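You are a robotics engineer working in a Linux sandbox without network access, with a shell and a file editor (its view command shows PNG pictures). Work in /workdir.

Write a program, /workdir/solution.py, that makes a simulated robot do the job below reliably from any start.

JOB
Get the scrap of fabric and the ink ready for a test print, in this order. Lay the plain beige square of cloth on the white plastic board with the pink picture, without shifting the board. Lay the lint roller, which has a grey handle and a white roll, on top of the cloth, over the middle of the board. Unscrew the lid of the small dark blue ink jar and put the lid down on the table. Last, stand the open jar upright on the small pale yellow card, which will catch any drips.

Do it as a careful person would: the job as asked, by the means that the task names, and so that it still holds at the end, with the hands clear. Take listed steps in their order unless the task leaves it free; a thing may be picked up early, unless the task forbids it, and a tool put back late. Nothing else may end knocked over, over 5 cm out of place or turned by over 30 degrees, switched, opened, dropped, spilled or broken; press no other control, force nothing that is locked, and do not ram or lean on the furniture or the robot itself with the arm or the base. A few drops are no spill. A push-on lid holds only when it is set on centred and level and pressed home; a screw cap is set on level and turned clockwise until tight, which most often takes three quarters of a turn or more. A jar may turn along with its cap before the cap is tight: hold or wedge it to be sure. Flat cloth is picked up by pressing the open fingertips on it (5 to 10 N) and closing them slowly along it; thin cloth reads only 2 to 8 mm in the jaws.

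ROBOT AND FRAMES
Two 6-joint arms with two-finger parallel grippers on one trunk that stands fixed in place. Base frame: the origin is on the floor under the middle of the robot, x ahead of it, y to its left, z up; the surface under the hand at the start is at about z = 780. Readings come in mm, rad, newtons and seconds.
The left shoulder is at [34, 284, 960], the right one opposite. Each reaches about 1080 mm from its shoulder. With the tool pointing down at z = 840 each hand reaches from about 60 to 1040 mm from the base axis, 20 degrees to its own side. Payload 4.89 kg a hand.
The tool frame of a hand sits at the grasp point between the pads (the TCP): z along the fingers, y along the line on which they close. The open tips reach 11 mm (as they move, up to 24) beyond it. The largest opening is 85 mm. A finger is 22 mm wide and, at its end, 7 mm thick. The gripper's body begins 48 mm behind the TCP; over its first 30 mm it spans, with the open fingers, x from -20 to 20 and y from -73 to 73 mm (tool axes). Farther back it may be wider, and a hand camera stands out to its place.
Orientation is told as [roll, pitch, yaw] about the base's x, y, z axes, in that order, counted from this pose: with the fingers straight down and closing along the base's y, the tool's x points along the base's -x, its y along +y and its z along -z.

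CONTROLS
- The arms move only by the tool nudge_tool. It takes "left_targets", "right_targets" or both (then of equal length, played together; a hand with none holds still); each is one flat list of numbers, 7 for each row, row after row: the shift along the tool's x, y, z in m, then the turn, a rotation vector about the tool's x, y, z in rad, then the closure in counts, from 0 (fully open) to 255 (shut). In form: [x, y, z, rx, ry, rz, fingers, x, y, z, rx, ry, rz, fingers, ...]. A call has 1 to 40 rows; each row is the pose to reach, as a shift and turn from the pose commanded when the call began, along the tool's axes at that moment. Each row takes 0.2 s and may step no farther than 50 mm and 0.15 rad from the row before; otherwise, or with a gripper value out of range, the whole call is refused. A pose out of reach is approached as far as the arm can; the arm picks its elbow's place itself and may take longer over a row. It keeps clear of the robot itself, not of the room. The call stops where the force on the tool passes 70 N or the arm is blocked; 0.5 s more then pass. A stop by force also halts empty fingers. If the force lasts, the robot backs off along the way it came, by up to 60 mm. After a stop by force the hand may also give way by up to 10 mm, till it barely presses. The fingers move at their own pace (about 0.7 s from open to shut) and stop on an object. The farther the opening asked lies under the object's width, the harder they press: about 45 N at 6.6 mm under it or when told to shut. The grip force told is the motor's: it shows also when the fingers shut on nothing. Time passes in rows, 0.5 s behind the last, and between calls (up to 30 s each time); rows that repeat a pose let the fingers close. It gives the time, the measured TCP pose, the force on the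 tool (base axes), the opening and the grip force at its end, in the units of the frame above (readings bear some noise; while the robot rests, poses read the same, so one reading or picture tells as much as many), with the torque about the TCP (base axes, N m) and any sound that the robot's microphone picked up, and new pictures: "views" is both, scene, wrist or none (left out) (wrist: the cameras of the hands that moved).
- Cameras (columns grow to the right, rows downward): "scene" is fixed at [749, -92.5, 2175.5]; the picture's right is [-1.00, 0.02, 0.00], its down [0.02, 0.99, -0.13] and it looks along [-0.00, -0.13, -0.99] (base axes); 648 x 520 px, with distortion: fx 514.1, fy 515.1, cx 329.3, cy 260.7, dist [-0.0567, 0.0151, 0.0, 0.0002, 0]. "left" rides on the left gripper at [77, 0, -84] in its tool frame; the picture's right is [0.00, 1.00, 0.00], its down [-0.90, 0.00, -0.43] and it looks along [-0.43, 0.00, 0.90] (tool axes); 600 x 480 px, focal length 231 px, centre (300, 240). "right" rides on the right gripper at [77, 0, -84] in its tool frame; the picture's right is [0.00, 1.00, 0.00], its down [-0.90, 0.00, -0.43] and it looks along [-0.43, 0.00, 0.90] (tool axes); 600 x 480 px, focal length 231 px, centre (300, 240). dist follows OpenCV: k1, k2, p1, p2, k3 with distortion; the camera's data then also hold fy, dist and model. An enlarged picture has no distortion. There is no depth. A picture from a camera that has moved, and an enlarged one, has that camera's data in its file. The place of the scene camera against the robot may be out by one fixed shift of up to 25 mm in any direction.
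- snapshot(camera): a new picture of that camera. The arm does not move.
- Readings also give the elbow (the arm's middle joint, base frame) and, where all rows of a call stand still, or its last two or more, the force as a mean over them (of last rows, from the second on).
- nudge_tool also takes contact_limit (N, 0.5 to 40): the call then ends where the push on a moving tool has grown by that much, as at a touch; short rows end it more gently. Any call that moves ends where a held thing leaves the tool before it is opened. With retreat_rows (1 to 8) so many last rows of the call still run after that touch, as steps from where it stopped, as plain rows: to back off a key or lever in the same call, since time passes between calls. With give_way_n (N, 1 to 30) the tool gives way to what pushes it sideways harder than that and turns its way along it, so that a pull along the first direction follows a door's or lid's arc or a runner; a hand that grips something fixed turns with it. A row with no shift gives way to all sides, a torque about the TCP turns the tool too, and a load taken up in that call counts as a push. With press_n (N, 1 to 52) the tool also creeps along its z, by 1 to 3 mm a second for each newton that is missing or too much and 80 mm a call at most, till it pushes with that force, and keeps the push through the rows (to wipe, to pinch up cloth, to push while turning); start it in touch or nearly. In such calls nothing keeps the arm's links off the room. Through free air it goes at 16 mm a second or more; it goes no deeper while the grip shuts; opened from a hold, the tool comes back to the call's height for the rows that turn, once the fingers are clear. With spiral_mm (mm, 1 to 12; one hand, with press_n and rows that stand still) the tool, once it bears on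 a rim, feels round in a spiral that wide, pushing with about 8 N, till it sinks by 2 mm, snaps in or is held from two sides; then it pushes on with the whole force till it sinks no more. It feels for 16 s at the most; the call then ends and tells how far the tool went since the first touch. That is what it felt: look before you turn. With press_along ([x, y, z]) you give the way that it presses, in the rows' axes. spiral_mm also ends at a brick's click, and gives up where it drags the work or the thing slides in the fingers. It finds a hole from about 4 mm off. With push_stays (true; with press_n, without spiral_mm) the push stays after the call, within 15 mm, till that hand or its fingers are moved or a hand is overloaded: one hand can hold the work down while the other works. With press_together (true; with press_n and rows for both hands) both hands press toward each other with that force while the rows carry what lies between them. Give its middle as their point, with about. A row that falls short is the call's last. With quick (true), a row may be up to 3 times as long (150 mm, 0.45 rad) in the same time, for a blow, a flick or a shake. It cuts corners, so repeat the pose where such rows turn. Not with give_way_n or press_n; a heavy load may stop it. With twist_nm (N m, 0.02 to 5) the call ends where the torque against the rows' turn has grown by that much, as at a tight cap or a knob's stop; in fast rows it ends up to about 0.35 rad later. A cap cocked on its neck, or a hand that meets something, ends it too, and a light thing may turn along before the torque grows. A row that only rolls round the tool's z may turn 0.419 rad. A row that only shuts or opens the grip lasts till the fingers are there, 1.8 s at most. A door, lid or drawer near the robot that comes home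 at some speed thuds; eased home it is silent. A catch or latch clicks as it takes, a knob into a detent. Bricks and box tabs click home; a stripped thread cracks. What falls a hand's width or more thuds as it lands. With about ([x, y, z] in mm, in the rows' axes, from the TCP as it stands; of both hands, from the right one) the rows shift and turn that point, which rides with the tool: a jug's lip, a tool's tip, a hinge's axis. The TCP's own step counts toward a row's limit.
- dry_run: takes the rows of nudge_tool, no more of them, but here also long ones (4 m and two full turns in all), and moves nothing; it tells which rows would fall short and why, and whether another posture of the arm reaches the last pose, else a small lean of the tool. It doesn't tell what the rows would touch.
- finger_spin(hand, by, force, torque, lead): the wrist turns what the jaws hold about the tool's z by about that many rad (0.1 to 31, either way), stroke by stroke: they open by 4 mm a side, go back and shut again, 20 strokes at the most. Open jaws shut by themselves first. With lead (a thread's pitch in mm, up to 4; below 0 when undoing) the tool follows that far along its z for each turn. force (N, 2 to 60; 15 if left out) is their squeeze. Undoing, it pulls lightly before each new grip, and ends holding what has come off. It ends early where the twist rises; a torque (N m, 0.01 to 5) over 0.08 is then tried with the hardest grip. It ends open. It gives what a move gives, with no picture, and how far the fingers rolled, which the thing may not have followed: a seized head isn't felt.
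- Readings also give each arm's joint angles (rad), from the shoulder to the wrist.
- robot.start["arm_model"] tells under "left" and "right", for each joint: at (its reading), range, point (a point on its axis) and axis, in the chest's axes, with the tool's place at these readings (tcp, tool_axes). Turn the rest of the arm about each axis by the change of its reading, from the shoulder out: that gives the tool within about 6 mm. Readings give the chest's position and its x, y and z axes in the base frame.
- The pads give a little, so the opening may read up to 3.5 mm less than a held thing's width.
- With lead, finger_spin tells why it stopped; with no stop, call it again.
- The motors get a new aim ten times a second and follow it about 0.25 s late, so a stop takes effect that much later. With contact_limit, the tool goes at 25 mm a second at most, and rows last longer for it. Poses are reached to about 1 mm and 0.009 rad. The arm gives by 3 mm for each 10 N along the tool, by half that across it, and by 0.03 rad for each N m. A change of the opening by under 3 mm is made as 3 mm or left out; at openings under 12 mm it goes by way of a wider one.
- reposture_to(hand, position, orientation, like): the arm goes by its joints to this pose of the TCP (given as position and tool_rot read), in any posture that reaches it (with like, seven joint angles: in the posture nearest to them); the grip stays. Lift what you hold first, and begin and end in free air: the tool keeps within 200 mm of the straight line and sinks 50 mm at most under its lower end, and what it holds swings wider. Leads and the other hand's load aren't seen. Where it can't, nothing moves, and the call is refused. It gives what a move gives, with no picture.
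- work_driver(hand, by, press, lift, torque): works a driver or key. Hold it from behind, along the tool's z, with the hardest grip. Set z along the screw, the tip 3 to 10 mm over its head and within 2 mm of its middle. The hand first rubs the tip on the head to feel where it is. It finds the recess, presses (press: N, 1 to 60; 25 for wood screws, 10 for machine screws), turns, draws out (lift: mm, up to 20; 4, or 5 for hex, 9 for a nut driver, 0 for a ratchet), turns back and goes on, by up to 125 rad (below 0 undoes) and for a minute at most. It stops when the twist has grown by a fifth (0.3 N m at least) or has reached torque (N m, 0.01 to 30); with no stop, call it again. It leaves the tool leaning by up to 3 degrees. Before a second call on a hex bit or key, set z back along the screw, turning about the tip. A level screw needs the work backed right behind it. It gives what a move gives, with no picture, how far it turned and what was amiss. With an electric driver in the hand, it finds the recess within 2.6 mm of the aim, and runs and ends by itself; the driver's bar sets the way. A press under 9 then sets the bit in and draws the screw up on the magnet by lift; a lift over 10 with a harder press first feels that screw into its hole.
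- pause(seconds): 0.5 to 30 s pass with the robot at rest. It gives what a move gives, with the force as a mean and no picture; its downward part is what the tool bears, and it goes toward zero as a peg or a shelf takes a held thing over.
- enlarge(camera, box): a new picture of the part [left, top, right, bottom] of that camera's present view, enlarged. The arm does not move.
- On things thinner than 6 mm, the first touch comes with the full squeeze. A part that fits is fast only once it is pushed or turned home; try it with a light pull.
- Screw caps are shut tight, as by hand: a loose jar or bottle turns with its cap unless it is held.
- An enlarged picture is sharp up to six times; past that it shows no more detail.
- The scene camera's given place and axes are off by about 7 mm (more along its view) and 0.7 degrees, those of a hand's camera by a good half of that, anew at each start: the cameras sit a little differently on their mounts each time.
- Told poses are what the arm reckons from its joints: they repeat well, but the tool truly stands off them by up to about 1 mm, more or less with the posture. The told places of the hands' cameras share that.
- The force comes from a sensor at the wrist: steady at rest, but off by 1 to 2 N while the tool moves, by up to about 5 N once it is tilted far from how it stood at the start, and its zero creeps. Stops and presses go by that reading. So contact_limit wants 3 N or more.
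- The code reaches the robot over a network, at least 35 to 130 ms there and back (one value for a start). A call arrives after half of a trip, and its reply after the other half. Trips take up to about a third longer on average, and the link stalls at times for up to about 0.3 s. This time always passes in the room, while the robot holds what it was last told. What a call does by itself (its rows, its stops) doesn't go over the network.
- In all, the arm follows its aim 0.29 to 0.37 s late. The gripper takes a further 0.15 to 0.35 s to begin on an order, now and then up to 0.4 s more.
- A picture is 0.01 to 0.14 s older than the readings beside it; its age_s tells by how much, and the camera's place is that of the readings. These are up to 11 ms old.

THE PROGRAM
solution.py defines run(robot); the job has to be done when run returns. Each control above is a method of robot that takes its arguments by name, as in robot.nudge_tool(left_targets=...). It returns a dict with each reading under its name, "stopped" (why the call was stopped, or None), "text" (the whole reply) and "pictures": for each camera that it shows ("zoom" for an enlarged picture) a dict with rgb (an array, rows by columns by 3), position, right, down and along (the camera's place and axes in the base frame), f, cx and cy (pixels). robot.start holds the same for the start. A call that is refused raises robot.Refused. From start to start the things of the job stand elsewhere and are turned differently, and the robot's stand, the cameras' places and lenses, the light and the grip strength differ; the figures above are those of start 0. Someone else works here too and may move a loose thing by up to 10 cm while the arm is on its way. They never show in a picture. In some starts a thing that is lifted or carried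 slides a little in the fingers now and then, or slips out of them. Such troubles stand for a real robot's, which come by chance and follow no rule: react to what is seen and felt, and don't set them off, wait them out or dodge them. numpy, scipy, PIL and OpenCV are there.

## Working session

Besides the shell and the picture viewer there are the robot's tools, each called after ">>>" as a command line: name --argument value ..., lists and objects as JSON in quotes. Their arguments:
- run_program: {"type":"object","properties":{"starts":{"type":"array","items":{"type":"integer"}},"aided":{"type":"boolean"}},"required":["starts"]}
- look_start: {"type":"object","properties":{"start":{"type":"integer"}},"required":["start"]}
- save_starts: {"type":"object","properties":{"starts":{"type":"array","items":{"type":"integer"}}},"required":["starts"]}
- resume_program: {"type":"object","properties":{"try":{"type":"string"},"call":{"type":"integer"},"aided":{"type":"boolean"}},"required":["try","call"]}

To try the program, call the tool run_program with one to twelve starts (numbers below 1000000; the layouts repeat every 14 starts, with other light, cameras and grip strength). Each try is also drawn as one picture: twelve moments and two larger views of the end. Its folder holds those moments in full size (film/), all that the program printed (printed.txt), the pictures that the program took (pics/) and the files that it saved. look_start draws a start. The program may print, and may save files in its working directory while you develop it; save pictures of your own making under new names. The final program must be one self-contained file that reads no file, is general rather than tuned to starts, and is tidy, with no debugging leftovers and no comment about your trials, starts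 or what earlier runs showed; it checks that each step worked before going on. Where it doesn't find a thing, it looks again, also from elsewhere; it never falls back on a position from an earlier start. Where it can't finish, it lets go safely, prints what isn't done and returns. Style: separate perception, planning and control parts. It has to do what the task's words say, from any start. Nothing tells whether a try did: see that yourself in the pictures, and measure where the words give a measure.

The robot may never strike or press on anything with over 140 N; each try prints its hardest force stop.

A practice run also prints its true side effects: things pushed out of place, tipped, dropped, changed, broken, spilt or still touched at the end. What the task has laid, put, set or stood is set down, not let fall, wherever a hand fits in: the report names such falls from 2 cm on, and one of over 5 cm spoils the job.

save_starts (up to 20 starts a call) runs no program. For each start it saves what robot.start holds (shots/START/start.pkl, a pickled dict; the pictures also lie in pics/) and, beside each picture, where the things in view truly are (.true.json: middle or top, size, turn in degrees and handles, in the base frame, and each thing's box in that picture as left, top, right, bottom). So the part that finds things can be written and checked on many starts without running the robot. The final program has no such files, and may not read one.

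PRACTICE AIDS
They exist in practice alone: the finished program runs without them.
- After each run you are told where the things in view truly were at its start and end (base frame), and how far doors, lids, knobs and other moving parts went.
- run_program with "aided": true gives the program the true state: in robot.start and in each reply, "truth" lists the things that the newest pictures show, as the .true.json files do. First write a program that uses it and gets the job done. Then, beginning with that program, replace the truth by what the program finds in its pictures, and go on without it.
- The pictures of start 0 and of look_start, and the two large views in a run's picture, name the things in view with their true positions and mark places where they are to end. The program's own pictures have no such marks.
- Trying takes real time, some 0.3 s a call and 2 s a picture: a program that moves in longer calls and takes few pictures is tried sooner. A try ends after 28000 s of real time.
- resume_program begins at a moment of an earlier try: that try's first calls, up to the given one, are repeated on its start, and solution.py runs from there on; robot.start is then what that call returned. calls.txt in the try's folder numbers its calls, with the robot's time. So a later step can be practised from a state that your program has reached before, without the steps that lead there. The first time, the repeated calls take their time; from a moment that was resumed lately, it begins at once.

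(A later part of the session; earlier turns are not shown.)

```bash
cd /workdir/dev; d=$(ls -d ../runs/025_*); sed -n 16,62p $d/log.txt | grep -v " snap " | cut -c1-260
```

```text
8 t=118.4 _close_look/look_at/travel  |r [1027.9, -148.4, 964.9] rpy[0, -50, 16] F[-0.1, -0.4, 2.1] w84.7 g0.1 
      find roller ['right'] ([1161.9, -122.0], 153.2, 0.63, 1.0) ('TRUE', [1169.0, -121.0, 806.0], 156.0, 0, None)
10 t=129.9 draw_roller_nearer/approach/travel  |r [1005.8, -111.7, 939.5] rpy[-19, 43, 157] F[0.0, -0.5, 1.7] w84.7 g0.1 
11 t=131.3 draw_roller_nearer/approach/travel  |r [1002.2, -110.3, 910.9] rpy[-20, 50, 168] F[0.3, -0.1, 2.1] w84.7 g0.0 
      find roller ['right'] ([1176.4, -119.5], 155.8, 0.81, 1.0) ('TRUE', [1169.0, -121.0, 806.0], 156.0, 0, None)
13 t=133.8 work_through/lay_roller/draw_roller_nearer  |r [1082.2, -91.0, 867.8] rpy[-20, 50, 168] F[-0.2, -0.9, 2.4] w29.9 g0.0 
14 t=136.1 lay_roller/draw_roller_nearer/touch_down {'contact_limit': 4.0} |r [1082.4, -91.7, 853.0] rpy[-20, 50, 168] F[0.2, -0.8, 3.4] w29.9 g0.0 ["stopped in row 9 (right hand): the force on the tool changed by as much as was asked; the commanded pose now l
15 t=141.0 lay_roller/draw_roller_nearer/drag {'press_n': 8.0, 'press_along': [-0.7630377561334292, 0.22406022948198176, 0.6062758417414826]} |r [1011.0, -55.4, 848.2] rpy[-21, 50, 167] F[2.2, -1.1, 7.5] w29.9 g0.0 
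16 t=142.5 work_through/lay_roller/draw_roller_nearer  |r [1010.7, -55.2, 879.9] rpy[-20, 50, 168] F[-0.4, -0.6, 1.1] w29.9 g0.0 
17 t=149.8 _close_look/look_at/travel  |r [578.9, -153.2, 1164.1] rpy[0, 0, 27] F[0.0, 0.1, 0.1] w85.3 g0.1 
      find board ['right'] ([554.7, -167.3], -0.8, 0.9, 0.31) ('TRUE', [560.0, -162.0, 781.0], -91.0, 0, None)
19 t=153.8 _close_look/look_at/travel  |r [1030.6, -158.6, 965.5] rpy[0, -50, 15] F[0.1, -0.2, 1.6] w85.3 g0.0 
      find roller ['right'] ([1097.4, -98.6], 146.6, 0.73, 1.0) ('TRUE', [1106.0, -95.0, 806.0], 148.0, 18, None)
21 t=156.9 _close_look/look_at/travel  |r [985.1, -133.2, 987.0] rpy[0, -40, 17] F[-0.2, -0.4, 1.1] w85.3 g0.0 
      find roller ['right'] ([1097.0, -97.8], 146.6, 0.75, 1.0) ('TRUE', [1106.0, -95.0, 806.0], 148.0, 18, None)
23 t=162.6 approach/park/travel  |r [399.2, -679.0, 1020.9] rpy[0, 0, 0] F[0.2, 0.8, 0.2] w85.3 g0.1 
24 t=169.7 draw_roller_nearer/approach/travel  |l [955.9, -15.5, 910.7] rpy[-20, 50, 124] F[-1.8, -2.2, 0.3] w85.3 g0.1 
      find roller ['left'] ([1109.2, -103.6], 147.4, 0.79, 1.0) ('TRUE', [1106.0, -95.0, 806.0], 148.0, 18, None)
26 t=172.1 work_through/lay_roller/draw_roller_nearer  |l [1026.4, -54.6, 868.2] rpy[-20, 50, 124] F[-1.9, -2.3, 0.3] w29.9 g0.0 
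27 t=176.1 lay_roller/draw_roller_nearer/touch_down {'contact_limit': 4.0} |l [1029.1, -56.6, 860.6] rpy[-22, 51, 122] F[-1.9, -2.1, 0.4] w29.9 g0.0 ['the left forearm leant on something, up to 73 N', 'hardest press of base, trunk or arm so far: 72 N', 'stops 
28 t=178.0 lay_roller/draw_roller_nearer/drag {'press_n': 8.0, 'press_along': [-0.7814585575514653, 0.23606659837936872, 0.577576907397774]} |l [1028.4, -55.9, 866.8] rpy[-24, 52, 121] F[-1.9, -2.4, 0.6] w29.9 g0.1 ['the left forearm leant on something, up to 
29 t=179.4 work_through/let_go/withdraw  |l [958.1, -14.8, 920.2] rpy[-24, 53, 121] F[-1.6, -2.6, 0.3] w29.9 g0.0 ['the left forearm leant on something, up to 64 N', 'hardest press of base, trunk or arm so far: 80 N', 'stops so far: 2']
30 t=186.5 look_at/park/travel  |l [399.9, 600.3, 1022.3] rpy[0, 0, 0] F[0.2, -0.2, 0.3] w85.3 g0.1 ['hardest press of base, trunk or arm so far: 80 N', 'stops so far: 2']
31 t=191.2 _close_look/look_at/travel  |r [579.3, -154.7, 1163.1] rpy[0, 0, 27] F[-0.3, -0.2, -0.4] w85.3 g0.1 ['hardest press of base, trunk or arm so far: 80 N', 'stops so far: 2']
      find board ['right'] ([553.8, -166.2], -0.8, 0.9, 0.31) ('TRUE', [560.0, -162.0, 781.0], -91.0, 0, None)
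33 t=195.0 _close_look/look_at/travel  |r [997.1, -138.6, 986.9] rpy[0, -40, 17] F[0.1, -0.3, 1.7] w85.3 g0.1 ['hardest press of base, trunk or arm so far: 80 N', 'stops so far: 2']
      find roller ['right'] ([1098.0, -98.0], 147.4, 0.76, 1.0) ('TRUE', [1106.0, -95.0, 806.0], 148.0, 18, None)
35 t=200.7 approach/park/travel  |r [399.3, -678.3, 1020.6] rpy[0, 0, 0] F[-0.2, 0.2, -0.2] w85.3 g0.0 ['hardest press of base, trunk or arm so far: 80 N', 'stops so far: 2']
36 t=208.6 draw_roller_nearer/approach/travel  |l [950.2, -11.7, 908.6] rpy[-20, 50, 123] F[-1.9, -2.3, 0.5] w85.3 g0.0 ['hardest press of base, trunk or arm so far: 80 N', 'stops so far: 2']
      find roller ['left'] ([1111.1, -104.1], 147.4, 0.77, 1.0) ('TRUE', [1106.0, -95.0, 806.0], 148.0, 18, None)
38 t=211.4 work_through/lay_roller/draw_roller_nearer  |l [1022.1, -52.8, 868.0] rpy[-20, 50, 124] F[-2.0, -2.0, 0.3] w30.3 g0.0 ['hardest press of base, trunk or arm so far: 80 N', 'stops so far: 2']
39 t=215.0 lay_roller/draw_roller_nearer/touch_down {'contact_limit': 4.0} |l [1025.3, -53.6, 862.1] rpy[-22, 52, 122] F[-2.3, -2.3, 0.3] w30.3 g0.0 ['the left forearm leant on something, up to 77 N', 'hardest press of base, trunk or arm so far: 80 N', 'stops 
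40 t=216.9 lay_roller/draw_roller_nearer/drag {'press_n': 8.0, 'press_along': [-0.7827049080993923, 0.23259123947458313, 0.5772991790716484]} |l [1027.3, -53.8, 868.7] rpy[-24, 53, 121] F[-2.0, -2.2, 0.2] w30.3 g0.0 ['the left forearm leant on something, up to
41 t=219.2 work_through/let_go/withdraw  |l [956.3, -12.6, 920.3] rpy[-23, 52, 121] F[-1.4, -2.6, 0.4] w30.3 g0.0 ['the left forearm leant on something, up to 12 N', 'hardest press of base, trunk or arm so far: 80 N', 'stops so far: 4']
42 t=226.3 look_at/park/travel  |l [400.6, 600.8, 1021.4] rpy[0, 0, 0] F[0.6, -0.1, 0.5] w85.3 g0.0 ['hardest press of base, trunk or arm so far: 80 N', 'stops so far: 4']
43 t=231.0 _close_look/look_at/travel  |r [578.8, -153.8, 1163.6] rpy[0, 0, 27] F[-0.4, 0.0, 0.6] w85.3 g0.0 ['hardest press of base, trunk or arm so far: 80 N', 'stops so far: 4']
      find board ['right'] ([553.0, -167.0], -0.8, 0.9, 0.31) ('TRUE', [560.0, -162.0, 781.0], -91.0, 0, None)
```

```bash
cd /workdir/dev; ls; wc -l p*.py; cat build.sh; diff /workdir/dev_016/p2_planning.py p2_planning.py
```

```text
build.sh
dbg.py
e1.py
e2.py
e3.py
e4.py
e5.py
e6.py
ed.py
ends.py
fault.py
full.py
lg.sh
mont.py
p0_head.py
p1_perception.py
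p2_planning.py
p3_control.py
p4_job.py
stats.py
stats2.py
t_clut.py
t_cover.py
t_eval.py
t_perc.py
t_plan.py
t_reg.py
t_run.py
t_sum.py
util.py
x.py
x1.py
xlib.py
  143 p0_head.py
  312 p1_perception.py
  278 p2_planning.py
  152 p3_control.py
  380 p4_job.py
 1265 total
#!/bin/bash
cd /workdir/dev
cat p0_head.py p1_perception.py p2_planning.py p3_control.py p4_job.py > full.py
cat full.py "$@" > ../solution.py
python3 -m py_compile ../solution.py && wc -l ../solution.py
16a17
> ROLLER_DRAG, ASTRIDE_OPENING = 80.0, 30.0
177,178c178,180
< def workable(model, pose):
<     return abs(pose.yaw) < YAW_RANGE and model.reaches(pose, pose.backed(HOVER), pose.shifted(LOW_CARRY * UP))
---
> def workable(model, pose, margin=ArmModel.STRETCH_MARGIN):
>     stages = pose, pose.backed(HOVER), pose.shifted(LOW_CARRY * UP)
>     return abs(pose.yaw) < YAW_RANGE and model.reaches(*stages, margin=margin)
193c195
<     """The pose and opening for a grip at `grip` along the axis: tips off the table, palm off the roll."""
---
>     """The pose and opening for a grip at `grip` along the axis: pads along it, tips off the table, palm off the roll."""
196c198
<     pose = Pose(point, wrap(roller.yaw + flip), pitch, roll)
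---
>     pose = Pose(point, wrap(roller.yaw + flip + np.arctan(np.tan(roll) * np.sin(pitch))), pitch, roll)
202a205,210
> def camera_clears(pose, roller):
>     camera = pose.point + pose.axes @ CAMERA_MOUNT
>     aside = gap_to_line(camera[None, :2], *roller_ends(roller))
>     return np.hypot(aside, camera[2] - TABLE_Z - ROLL_RADIUS) > ROLL_RADIUS + 25
> 
> 
204c212
<     """Take the roller by its handle if that is in reach, else by the roll, and keep it level."""
---
>     """Take the roller by its handle if that is in reach, else by the roll, and keep it level; None if neither is."""
206c214
<     pitches, rolls = np.array([-20, -10, 0, 10, 20, 28, 35, 42]) * DEG, np.array([0, -12, 12, -22, 22]) * DEG
---
>     pitches, rolls = np.array([-28, -20, -10, 0, 10, 20, 28, 35, 42]) * DEG, np.array([0, -12, 12, -22, 22]) * DEG
211c219
<             if not workable(models[hand], pick):
---
>             if not (workable(models[hand], pick) and camera_clears(pick, roller)):
218c226
<                     cost += crowding(pick, obstacles) + 0.5 * (hand == "left")
---
>                     cost += crowding(pick, obstacles) + 0.5 * (hand == "left") + 3 * (pitch < -25 * DEG)
220a229,244
>     return min(options(), key=lambda option: option[0], default=(0, None))[1]
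> 
> 
> def plan_roller_drag(models, roller, obstacles):
>     """Half-open fingertips, leaning far out, come down astride the end of the roll and draw it along its axis."""
>     way = heading(roller.yaw)
> 
>     def options():
>         for hand, side, inset, swing in product(HANDS, (-1, 1), (16.0, 24.0, 32.0), np.array([135, 150]) * DEG):
>             crest = above(roller.centre + (ROLL_LENGTH - inset) * way, TABLE_Z + 2 * ROLL_RADIUS - 3)
>             leaning = Pose(crest, bearing(crest - models[hand].base) + side * swing, 50 * DEG, -side * 20 * DEG)
>             touch = leaning.shifted(-leaning.axes @ [-11.0, 0.0, FINGERTIP])
>             drawn, skew = touch.shifted(ROLLER_DRAG * way), abs(touch.axes[:, 1] @ way)
>             if skew < 0.7 and all(workable(models[hand], pose, ArmModel.LEAST_MARGIN) for pose in (touch, drawn)):
>                 cost = crowding(touch, obstacles) + crowding(drawn, obstacles) + 4 * skew - inset / 10
>                 yield cost, Transfer(hand, touch, drawn)
```

```bash
cd /workdir/dev; cat p2_planning.py
```

```text
# ---------------------------------------------------------------- planning

YAW_RANGE = 172 * DEG
TRAVEL_Z = TABLE_Z + 160.0
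HOVER = 100.0
CLUTTER_HEIGHT = 100.0
LOW_CARRY, HIGH_CARRY = 18.0, CLUTTER_HEIGHT + 15.0
PARKED = {"left": Pose(np.array([400.0, 600.0, 1020.0])), "right": Pose(np.array([400.0, -680.0, 1020.0]))}

PINCH_OPENING, PINCH_INSET, PINCH_SPAN = 50.0, 35.0, CLOTH_SIDE - 62.0
CLOTH_SLACK = 3.5
HANGING_LENGTH = CLOTH_SIDE - PINCH_INSET - PINCH_OPENING / 2
HANGING_Z = TABLE_Z + HANGING_LENGTH + 28.0

ROLLER_AIM, ROLLER_CARRY = 5.0, 85.0
ROLLER_DRAG, ASTRIDE_OPENING = 80.0, 30.0

JAR_GRIP_Z = TABLE_Z + 50.0
HOLDER_YAW, HOLDER_PITCH, HOLDER_Z = 80 * DEG, 75 * DEG, TABLE_Z + 35.0
LID_GRIP_Z, FALLEN_LID_GRIP_Z = TABLE_Z + JAR_HEIGHT - LID_HEIGHT + 20.0, TABLE_Z + FINGERTIP + 2.0
STROKE, STROKE_RISE = 60 * DEG, 0.5


def cheapest(options, failure):
    """The plan of the cheapest (cost, plan) option."""
    options = list(options)
    if not options:
        raise Setback(failure)
    return min(options, key=lambda option: option[0])[1]


def distances_to_line(points, start, end):
    start, span = np.asarray(start)[:2], np.subtract(end, start)[:2]
    shares = np.clip((points - start) @ span / max(span @ span, 1e-6), 0, 1)
    return np.linalg.norm(points - start - shares[:, None] * span, axis=1)


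def gap_to_line(points, start, end):
    return distances_to_line(points, start, end).min(initial=np.inf)


def outside_board(points, board, margin=20.0):
    own = (points - board.centre[:2]) @ turn(UP * board.yaw)[:2, :2]
    return points[np.any(np.abs(own) > np.array(BOARD_SIZE) / 2 + margin, axis=1)]


def roller_ends(roller):
    return [roller.centre + side * ROLLER_LENGTH / 2 * heading(roller.yaw) for side in (-1, 1)]


def camera_pose(model, target, distance):
    """A pose from which the hand's camera sees `target` clear of the fingers."""
    outward = bearing(target - model.base)
    for lean in np.arange(0, 60, 10) * DEG:
        pose = Pose(above(target, TABLE_Z), np.clip(outward, -60 * DEG, 60 * DEG), -lean)
        sight = pose.axes @ [-np.sin(6 * DEG), 0.0, np.cos(6 * DEG)]
        pose = pose.shifted(-distance * sight - pose.axes @ CAMERA_MOUNT)
        pose = pose.at_height(max(pose.point[2], TRAVEL_Z))
        if model.reaches(pose):
            return pose
    return None


def carry_height(obstacles, line_from, line_to, room):
    """How far to lift a thing, given as a line, so that it passes all obstacles by `room` or goes over them."""
    gaps = np.array([distances_to_line(obstacles, *line) for line in np.linspace(line_from, line_to, 25)])
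    return LOW_CARRY if np.all(gaps > np.minimum(room, gaps[0] - 3.0)) else HIGH_CARRY


def free_spot(occupied, region, wanted, room, keep_off=()):
    """The spot of `region` (a square) that is nearest to `wanted` and has `room` round it."""
    steps = np.linspace(-1, 1, 21) * (CLOTH_SIDE / 2 - 55.0)
    spots = np.array([region.centre + a * heading(region.yaw) + b * heading(region.yaw + np.pi / 2)
                      for a, b in product(steps, steps)])
    lack = np.array([max(0.0, room - gap_to_line(occupied, spot, spot)) for spot in spots])
    for start, end, gap in keep_off:
        lack += np.maximum(0.0, gap - distances_to_line(spots[:, :2], start, end))
    return spots[np.argmin(np.linalg.norm(spots - above(wanted, 0.0), axis=1) + 20 * lack)]


@dataclass(frozen=True)
class ClothHold:
    """Where two hands hold one edge of the cloth: the point between their fingertips, and the way the edge faces."""
    middle: np.ndarray
    facing: float
    leans: tuple = (0.0, 0.0)
    span: float = PINCH_SPAN

    def pose(self, hand):
        side = 1 if hand == "left" else -1
        lean = self.leans[HANDS.index(hand)]
        tips = self.middle + side * self.span / 2 * heading(self.facing + np.pi / 2) + 8 * abs(np.sin(lean)) * UP
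        return Pose(tips, self.facing - np.pi / 2, -lean).backed(FINGERTIP)

    def poses(self):
        return {hand: self.pose(hand) for hand in HANDS}

    def edge(self):
        return [self.middle + side * CLOTH_SIDE / 2 * heading(self.facing + np.pi / 2) for side in (-1, 1)]

    def moved(self, forward, z):
        return replace(self, middle=above(self.middle + forward * heading(self.facing), z))

    def in_reach(self, models):
        return all(models[hand].reaches(pose) and abs(pose.yaw) < np.pi for hand, pose in self.poses().items())


def edge_facings(yaw):
    """The ways in which those edges of a square face that two hands can take side by side."""
    facings = wrap(yaw + np.arange(4) * np.pi / 2)
    return facings[np.abs(facings) < 75 * DEG]


def lean_pairs():
    return product(np.array([0, 8, 16, 24, -8, -16]) * DEG, repeat=2)


def plan_pinch(models, cloth):
    """The hold with which the cloth is taken up by its far edge."""
    def options():
        for facing, leans in product(edge_facings(cloth.yaw), lean_pairs()):
            hold = ClothHold(cloth.centre, facing, leans).moved(CLOTH_SIDE / 2 - PINCH_INSET, TABLE_Z)
            if all(stage.in_reach(models) for stage in (hold, hold.moved(0, TABLE_Z + HOVER), lifted(hold))):
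                yield abs(facing) + 4 * np.abs(leans).sum(), hold
    return cheapest(options(), "the cloth is out of reach")


def fit_pinch_to_edges(hold, pictures):
    """Move the two pinches to where each hand's picture shows its corner of the cloth."""
    forward, tips = heading(hold.facing), []
    for hand, side in zip(HANDS, (1, -1)):
        outward, margin = side * heading(hold.facing + np.pi / 2), (CLOTH_SIDE - PINCH_SPAN) / 2
        tip = hold.middle + hold.span / 2 * outward
        tips.append(tip + forward * cloth_edge(pictures[hand], tip + PINCH_INSET * forward, forward)
                    + outward * cloth_edge(pictures[hand], tip + margin * outward, outward))
    across = tips[0] - tips[1]
    return replace(hold, middle=np.mean(tips, axis=0), facing=bearing(across) - np.pi / 2, span=np.linalg.norm(across))


def lifted(hold):
    return hold.moved(-HANGING_LENGTH / 2, HANGING_Z)


def draping(hold):
    """The holds that unroll the hanging cloth, given one over the middle of where it is to lie.

    The hands come down from ahead at the end, so that the short flap beyond the pinch turns outward.
    """
    near_edge = -CLOTH_SIDE / 2 - 7
    last = near_edge + HANGING_LENGTH
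    return (hold.moved(near_edge - 13, HANGING_Z), hold.moved(last + 6, TABLE_Z + 33),
            hold.moved(last, TABLE_Z + 10), hold.moved(last, TABLE_Z + 5))


def plan_laying(models, board):
    """The hold over the middle of the place where the cloth is to lie, square to the board."""
    def options():
        for facing, shift, leans in product(edge_facings(board.yaw), (0, -15, 15, -30, 30), lean_pairs()):
            hold = ClothHold(board.centre + shift * heading(board.yaw), facing, leans)
            yield abs(facing) + 4 * np.abs(leans).sum() + abs(shift) / 25, hold
    for _, hold in sorted(options(), key=lambda option: option[0]):
        stages = draping(hold)
        if all(stage.in_reach(models) for stage in (*stages, stages[-1].moved(30, TABLE_Z + 60))):
            return hold
    raise Setback("the board is out of reach")


@dataclass(frozen=True)
class Transfer:
    """A pick and the matching place of one hand."""
    hand: str
    pick: Pose
    place: Pose
    opening: float = OPEN


def workable(model, pose, margin=ArmModel.STRETCH_MARGIN):
    stages = pose, pose.backed(HOVER), pose.shifted(LOW_CARRY * UP)
    return abs(pose.yaw) < YAW_RANGE and model.reaches(*stages, margin=margin)


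def crowding(pose, obstacles):
    """A cost for obstacles close to the open fingers, or under the hand and its camera where these come low."""
    out = 60 * pose.axes[:, 1]
    cost = max(0.0, 45.0 - gap_to_line(obstacles, pose.point - out, pose.point + out)) / 10
    for part in (CAMERA_MOUNT, [0.0, 55.0, -70.0], [0.0, -55.0, -70.0], [0.0, 0.0, -130.0]):
        point = pose.point + pose.axes @ part
        if point[2] < TABLE_Z + CLUTTER_HEIGHT + 20:
            cost += max(0.0, 45.0 - gap_to_line(obstacles, point, point)) / 20
    return cost


def roller_grip(roller, grip, flip, pitch, roll):
    """The pose and opening for a grip at `grip` along the axis: pads along it, tips off the table, palm off the roll."""
    opening = OPEN if grip > 0 else 2 * HANDLE_RADIUS + 37
    point = above(roller.centre + grip * heading(roller.yaw), TABLE_Z + ROLL_RADIUS)
    pose = Pose(point, wrap(roller.yaw + flip + np.arctan(np.tan(roll) * np.sin(pitch))), pitch, roll)
    drops = np.abs(pose.axes[2])
    for_tips = drops @ [11.0, min(opening / 2, 35.0) + 7, FINGERTIP] + 3.0 - ROLL_RADIUS
    for_palm = drops @ [20.0, 0.0, -PALM] + 3.0 + ROLL_RADIUS
    return pose.backed(max(3.0, for_tips / drops[2], for_palm / drops[2])), opening


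def camera_clears(pose, roller):
    camera = pose.point + pose.axes @ CAMERA_MOUNT
    aside = gap_to_line(camera[None, :2], *roller_ends(roller))
    return np.hypot(aside, camera[2] - TABLE_Z - ROLL_RADIUS) > ROLL_RADIUS + 25


def plan_roller(models, roller, target, obstacles):
    """Take the roller by its handle if that is in reach, else by the roll, and keep it level; None if neither is."""
    grips = {-28.0: 0.0, -50.0: 0.3, -75.0: 0.8, 30.0: 1.2, 55.0: 1.2, 82.0: 1.6}
    pitches, rolls = np.array([-28, -20, -10, 0, 10, 20, 28, 35, 42]) * DEG, np.array([0, -12, 12, -22, 22]) * DEG

    def options():
        for hand, (grip, grip_cost), flip, pitch, roll in product(HANDS, grips.items(), (0, np.pi), pitches, rolls):
            pick, opening = roller_grip(roller, grip, flip, pitch, roll)
            if not (workable(models[hand], pick) and camera_clears(pick, roller)):
                continue
            for swing in np.array([0, -30, 30, -60, 60, -90, 90]) * DEG:
                offset = turn(UP * swing) @ (pick.point - roller.centre - ROLLER_AIM * heading(roller.yaw))
                place = replace(pick, point=target + offset + (BOARD_THICKNESS + 1) * UP, yaw=pick.yaw + swing)
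                if workable(models[hand], place):
                    cost = grip_cost + 2 * abs(pitch) + 5 * abs(roll) + abs(swing) + 0.1 * abs(pick.yaw)
                    cost += crowding(pick, obstacles) + 0.5 * (hand == "left") + 3 * (pitch < -25 * DEG)
                    yield cost, Transfer(hand, pick, place, opening)
                    break
    return min(options(), key=lambda option: option[0], default=(0, None))[1]


def plan_roller_drag(models, roller, obstacles):
    """Half-open fingertips, leaning far out, come down astride the end of the roll and draw it along its axis."""
    way = heading(roller.yaw)

    def options():
        for hand, side, inset, swing in product(HANDS, (-1, 1), (16.0, 24.0, 32.0), np.array([135, 150]) * DEG):
            crest = above(roller.centre + (ROLL_LENGTH - inset) * way, TABLE_Z + 2 * ROLL_RADIUS - 3)
            leaning = Pose(crest, bearing(crest - models[hand].base) + side * swing, 50 * DEG, -side * 20 * DEG)
            touch = leaning.shifted(-leaning.axes @ [-11.0, 0.0, FINGERTIP])
            drawn, skew = touch.shifted(ROLLER_DRAG * way), abs(touch.axes[:, 1] @ way)
            if skew < 0.7 and all(workable(models[hand], pose, ArmModel.LEAST_MARGIN) for pose in (touch, drawn)):
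                cost = crowding(touch, obstacles) + crowding(drawn, obstacles) + 4 * skew - inset / 10
                yield cost, Transfer(hand, touch, drawn)
    return cheapest(options(), "the roller is out of reach")


def plan_upright(models, start, goal, z, obstacles, place_yaw=None):
    """Take a round, standing thing from above and set it down upright, with the jaws at `place_yaw` if given."""
    yaws = np.arange(-90, 91, 15) * DEG

    def options():
        for hand, lean in product(HANDS, np.array([0, 8, 16, 24]) * DEG):
            picks, places = ([pose for pose in (Pose(above(point, z), yaw, -lean) for yaw in choices)
                              if workable(models[hand], pose)]
                             for point, choices in ((start, yaws), (goal, yaws if place_yaw is None else [place_yaw])))
            picks, places = ([(crowding(pose, obstacles) + 0.2 * abs(pose.yaw), pose) for pose in poses]
                             for poses in (picks, places))
            for (pick_cost, pick), (place_cost, place) in product(picks, places):
                cost = pick_cost + place_cost + 8 * lean + 0.3 * abs(pick.yaw - place.yaw)
                yield cost + 0.1 * (hand == "left"), Transfer(hand, pick, place)
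    return cheapest(options(), "it is out of reach")


def plan_jar_spot(occupied, area):
    return free_spot(occupied, area, area.centre + [30.0, -30.0, 0.0], 90.0)


def plan_lid_spot(occupied, area, jar_spot, card):
    """A place for the lid, off the jar's way to the card."""
    way = (jar_spot, card.centre if card else jar_spot, 110.0)
    return free_spot(occupied, area, jar_spot + [-90.0, -70.0, 0.0], 55.0, [way])


def holder_pose(centre):
    """The left hand's hold on the jar's body: nearly level, so that the lid stays free from above."""
    return Pose(above(centre, HOLDER_Z), HOLDER_YAW, HOLDER_PITCH).backed(6.0)
```

```bash
cd /workdir/dev; cat p0_head.py; cat p3_control.py
```

```text
"""Get the cloth, the lint roller and the ink jar ready for a test print.

The parts are geometry, perception, planning, control and the job itself.
Lengths are in mm, angles in rad, and places are in the robot's base frame.
"""
from contextlib import suppress
from dataclasses import dataclass, replace
from itertools import product

import cv2
import numpy as np
from scipy.spatial.transform import Rotation

HANDS = ("left", "right")
UP = np.array([0.0, 0.0, 1.0])
DEG = np.pi / 180

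TABLE_Z = 780.0
CLOTH_SIDE = 303.0
BOARD_SIZE, BOARD_THICKNESS = (408.0, 287.0), 2.0
CARD_SIZE = (150.0, 105.0)
ROLLER_LENGTH, ROLL_LENGTH, ROLL_RADIUS, HANDLE_RADIUS = 217.0, 104.0, 25.5, 12.5
JAR_RADIUS, JAR_SHOULDER, JAR_HEIGHT = 31.0, 58.0, 81.0
LID_RADIUS, LID_HEIGHT = 26.3, 14.0

OPEN, SHUT, EMPTY = 85.0, 0.0, 1.2
GRIP_WIDTHS = {"cloth": (EMPTY, 12.0), "roller": (12.0, 60.0), "jar": (55.0, 68.0), "lid": (46.0, 58.0)}
FINGERTIP, PALM = 22.0, 48.0
CAMERA_MOUNT = np.array([77.0, 0.0, -84.0])


class Setback(Exception):
    """A step did not go as planned and has to be begun again."""


# ---------------------------------------------------------------- geometry

def above(point, z):
    return np.array([point[0], point[1], z], float)


def heading(angle):
    return np.array([np.cos(angle), np.sin(angle), 0.0])


def bearing(vector):
    return np.arctan2(vector[1], vector[0])


def flat_distance(a, b):
    return np.hypot(a[0] - b[0], a[1] - b[1])


def wrap(angle, period=2 * np.pi):
    return (angle + period / 2) % period - period / 2


def turn(vector):
    return Rotation.from_rotvec(vector).as_matrix()


@dataclass(frozen=True)
class Pose:
    """A tool pose. With no pitch and roll the fingers point down and close square to `yaw`."""
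    point: np.ndarray
    yaw: float = 0.0
    pitch: float = 0.0
    roll: float = 0.0

    @classmethod
    def read(cls, reply, hand):
        roll, pitch, yaw = reply[f"{hand}_tool_rot"]
        return cls(np.array(reply[f"{hand}_position"], float), yaw, pitch, roll)

    @property
    def axes(self):
        return Rotation.from_euler("xyz", [self.roll, self.pitch, self.yaw]).as_matrix() * [-1, 1, -1]

    def shifted(self, offset):
        return replace(self, point=self.point + offset)

    def at_height(self, z):
        return replace(self, point=above(self.point, z))

    def backed(self, distance):
        return self.shifted(-distance * self.axes[:, 2])

    def toward(self, other, share):
        pairs = zip(vars(self).values(), vars(other).values())
        return Pose(*(mine + (theirs - mine) * share for mine, theirs in pairs))


class ArmModel:
    """Where the links of one arm are, and which tool poses it can take."""
    STRETCH_MARGIN, LEAST_MARGIN = 12.0, 3.5
    ROLL_MARGIN = 8 * DEG

    def __init__(self, start, hand):
        model = start["arm_model"][hand]
        self.hand = hand
        self.at = np.array(model["at"])
        self.points = np.array(model["point"]) @ np.array(start["chest axes"]) + start["chest position"]
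        self.axes = np.array(model["axis"]) @ np.array(start["chest axes"])
        self.base = self.points[0]
        across = self.axes[1]
        in_plane = self.points - np.outer((self.points - self.base) @ across, across)
        self.offset = (self.points[5] - self.base) @ across
        self.length = np.linalg.norm(in_plane[3] - self.base) + np.linalg.norm(in_plane[4] - in_plane[3])
        to_tcp = np.subtract(model["tcp"], model["point"][5])
        self.wrist_link, self.tool_length = abs(to_tcp @ model["axis"][5]), abs(to_tcp @ model["axis"][6])
        self.roll_limit = model["range"][6][1]

    def joints(self, reply):
        """The joints' places, from the base to the flange."""
        changes = np.array(reply[f"{self.hand}_joint angles"]) - self.at
        points = self.points.copy()
        for k in reversed(range(len(points))):
            points[k:] = (points[k:] - points[k]) @ turn(self.axes[k] * changes[k]).T + points[k]
        return points

    def posture(self, pose):
        """How far the arm stretches for this pose, and the last joint's angle."""
        axes = pose.axes
        wrist = pose.point - self.tool_length * axes[:, 2] - self.base
        swing = bearing(wrist) - np.arcsin(np.clip(self.offset / np.hypot(*wrist[:2]), -1, 1))
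        across = heading(swing + np.pi / 2)
        link = np.cross(axes[:, 2], across)
        link /= np.linalg.norm(link)
        stretch = np.linalg.norm(wrist - self.wrist_link * link - self.offset * across)
        upright_roll = swing - pose.yaw
        return stretch, upright_roll + wrap(np.arctan2(axes[:, 1] @ link, -axes[:, 0] @ link) - upright_roll)

    def drawn_in(self, pose, margin=STRETCH_MARGIN):
        """The pose itself, or one nearer to the shoulder if it is out of reach."""
        for _ in range(3):
            excess = self.posture(pose)[0] - self.length + margin
            pose = pose.shifted(-max(excess, 0.0) * heading(bearing(pose.point - self.base)))
        return pose

    def reaches(self, *poses, margin=STRETCH_MARGIN):
        return all(stretch < self.length - margin and abs(roll) < self.roll_limit - self.ROLL_MARGIN
                   for stretch, roll in map(self.posture, poses))


# ----------------------------------------------------------------- control

class Arms:
    """Moves, grips and pictures, in terms of poses in the base frame."""
    ROWS_A_CALL = 40

    def __init__(self, robot, models):
        self.robot = robot
        self.models = models
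        self.reply = robot.start
        self.aim = {hand: self.pose(hand) for hand in HANDS}
        self.opening = {hand: OPEN for hand in HANDS}

    def pose(self, hand):
        return Pose.read(self.reply, hand)

    def width(self, hand):
        return self.reply[f"{hand}_width"]

    def holds(self, hand, name):
        least, most = GRIP_WIDTHS[name]
        return least < self.width(hand) < most

    def lifting_force(self, hand):
        return self.reply[f"{hand}_ft_force"][2]

    def picture(self, camera):
        reply = self.robot.snapshot(camera=camera)
        return Picture(camera, {**self.reply, **reply}, self.models)

    def play(self, tracks, **options):
        """Play one list of (pose, opening) for each hand, and tell why it stopped early, if it did."""
        count = max(map(len, tracks.values()))
        tracks = {hand: track + track[-1:] * (count - len(track)) for hand, track in tracks.items()}
        for first in range(0, count, self.ROWS_A_CALL):
            parts = {hand: track[first:first + self.ROWS_A_CALL] for hand, track in tracks.items()}
            targets = {f"{hand}_targets": self._rows(hand, part) for hand, part in parts.items()}
            self.reply = self.robot.nudge_tool(**targets, **options)
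            stopped, fell_short = self.reply["stopped"], "out of reach" in self.reply["text"]
            for hand, part in parts.items():
                self._note_aim(hand, *part[-1], stopped or fell_short or "press_n" in options)
            if stopped:
                return stopped
            if fell_short:
                raise Setback("a pose was out of reach")
        return None

    def _note_aim(self, hand, pose, opening, diverted):
        """Rows count from the commanded pose. A load can leave a hand some mm off it, until its next long move."""
        moved_far = np.linalg.norm(pose.point - self.aim[hand].point) > 10
        self.aim[hand] = self.pose(hand) if diverted or moved_far else pose
        self.opening[hand] = opening

    def _rows(self, hand, track):
        origin = self.aim[hand]
        into_tool = origin.axes.T
        return [float(value) for pose, opening in track for value in (
            *into_tool @ (pose.point - origin.point) / 1000,
            *Rotation.from_matrix(into_tool @ pose.axes).as_rotvec(),
            255 * np.clip(1 - opening / OPEN, 0, 1))]

    def move(self, routes, step=40.0, opening=None, smooth=False, **options):
        """Move hands through their lists of poses; lists of equal length keep time with each other."""
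        routes = {hand: [self.aim[hand], *route] for hand, route in routes.items()}
        tracks = {hand: [] for hand in routes}
        for leg in range(max(map(len, routes.values())) - 1):
            legs = {hand: route[leg:leg + 2] for hand, route in routes.items() if len(route) > leg + 1}
            rows = max(max(np.linalg.norm(b.point - a.point) / step,
                           (abs(b.yaw - a.yaw) + abs(b.pitch - a.pitch) + abs(b.roll - a.roll)) / 0.13)
                       for a, b in legs.values())
            shares = np.linspace(0, 1, int(rows * (np.pi / 2 if smooth else 1)) + 2)[1:]
            if smooth:
                shares = (1 - np.cos(np.pi * shares)) / 2
            for hand, (a, b) in legs.items():
                tracks[hand] += [(a.toward(b, share), self.opening[hand] if opening is None else opening)
                                 for share in shares]
        return self.play(tracks, **options)

    def go(self, routes, **options):
        """A move that nothing should stop."""
        stopped = self.move(routes, **options)
        if stopped:
            raise Setback(stopped)

    def travel(self, goals, opening=OPEN):
        """Take empty hands to their goals, over everything that stands on the table."""
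        routes = {}
        for hand, goal in goals.items():
            here = self.pose(hand)
            if flat_distance(here.point, goal.point) < 25 and abs(here.yaw - goal.yaw) < 0.3:
                routes[hand] = [goal]
            else:
                stages = [here.toward(goal, share) for share in np.linspace(0, 1, 7)]
                raised = [stage.at_height(max(stage.point[2], TRAVEL_Z)) for stage in stages]
                routes[hand] = [*map(self.models[hand].drawn_in, raised), goal]
        self.go(routes, step=46.0, opening=opening)

    def park(self, *hands):
        goals = {hand: PARKED[hand] for hand in hands
                 if np.linalg.norm(self.pose(hand).point - PARKED[hand].point) > 30}
        if goals:
            self.travel(goals)

    def set_jaws(self, hands, *openings, **options):
        self.play({hand: [(self.pose(hand), opening) for opening in openings] for hand in hands}, **options)

    def reach_in(self, goals, limit=6.0):
        """Go slowly to where open jaws are to close; touching anything on the way is a setback."""
        if self.move({hand: [goal] for hand, goal in goals.items()}, step=6.0, contact_limit=limit):
            raise Setback("the hand met something on its way in")

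    def grip(self, hand, name):
        self.set_jaws([hand], SHUT)
        if not self.holds(hand, name):
            raise Setback(f"the {hand} hand closed to {self.width(hand):.0f} mm, which is not the {name}")

    def touch_down(self, hands, depth):
        """Lower what the hands hold until the table bears it."""
        self.move({hand: [self.pose(hand).shifted(-depth * UP)] for hand in hands}, step=2.5, contact_limit=4.0)

    def drag(self, hand, shift):
        """Press the fingertips down on what is under them, and draw it over the table."""
        down = [float(share) for share in -self.aim[hand].axes[2]]
        route = [self.pose(hand)] * 5 + [self.pose(hand).shifted(shift)]
        self.go({hand: route}, step=5.0, press_n=8.0, press_along=down)

    def release(self, hand, least=0.0):
        """Open the jaws gently and draw the fingers out."""
        width = self.width(hand)
        self.set_jaws([hand], width + 6, min(OPEN, max(width + 24, least)))
        self.withdraw(hand)

    def withdraw(self, hand):
        stages = [self.pose(hand).backed(share * HOVER) for share in (0.25, 0.5, 0.75, 1.0)]
        self.move({hand: [*map(self.models[hand].drawn_in, stages)]}, step=26.0)

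    def let_go(self):
        """Set down whatever the hands hold, open them and draw them back."""
        shut = [hand for hand in reversed(HANDS) if self.opening[hand] == SHUT]
        if shut:
            self.set_jaws(shut, SHUT)
        if all(hand in shut and self.holds(hand, "cloth") for hand in HANDS):
            self.touch_down(HANDS, self.pose("left").point[2] - TABLE_Z - FINGERTIP)
        for hand in reversed(HANDS):
            height = self.pose(hand).point[2] - TABLE_Z
            if hand in shut and self.width(hand) > EMPTY:
                self.touch_down([hand], height - FINGERTIP + 4)
                self.release(hand, PINCH_OPENING)
            elif height < HOVER:
                self.withdraw(hand)
```

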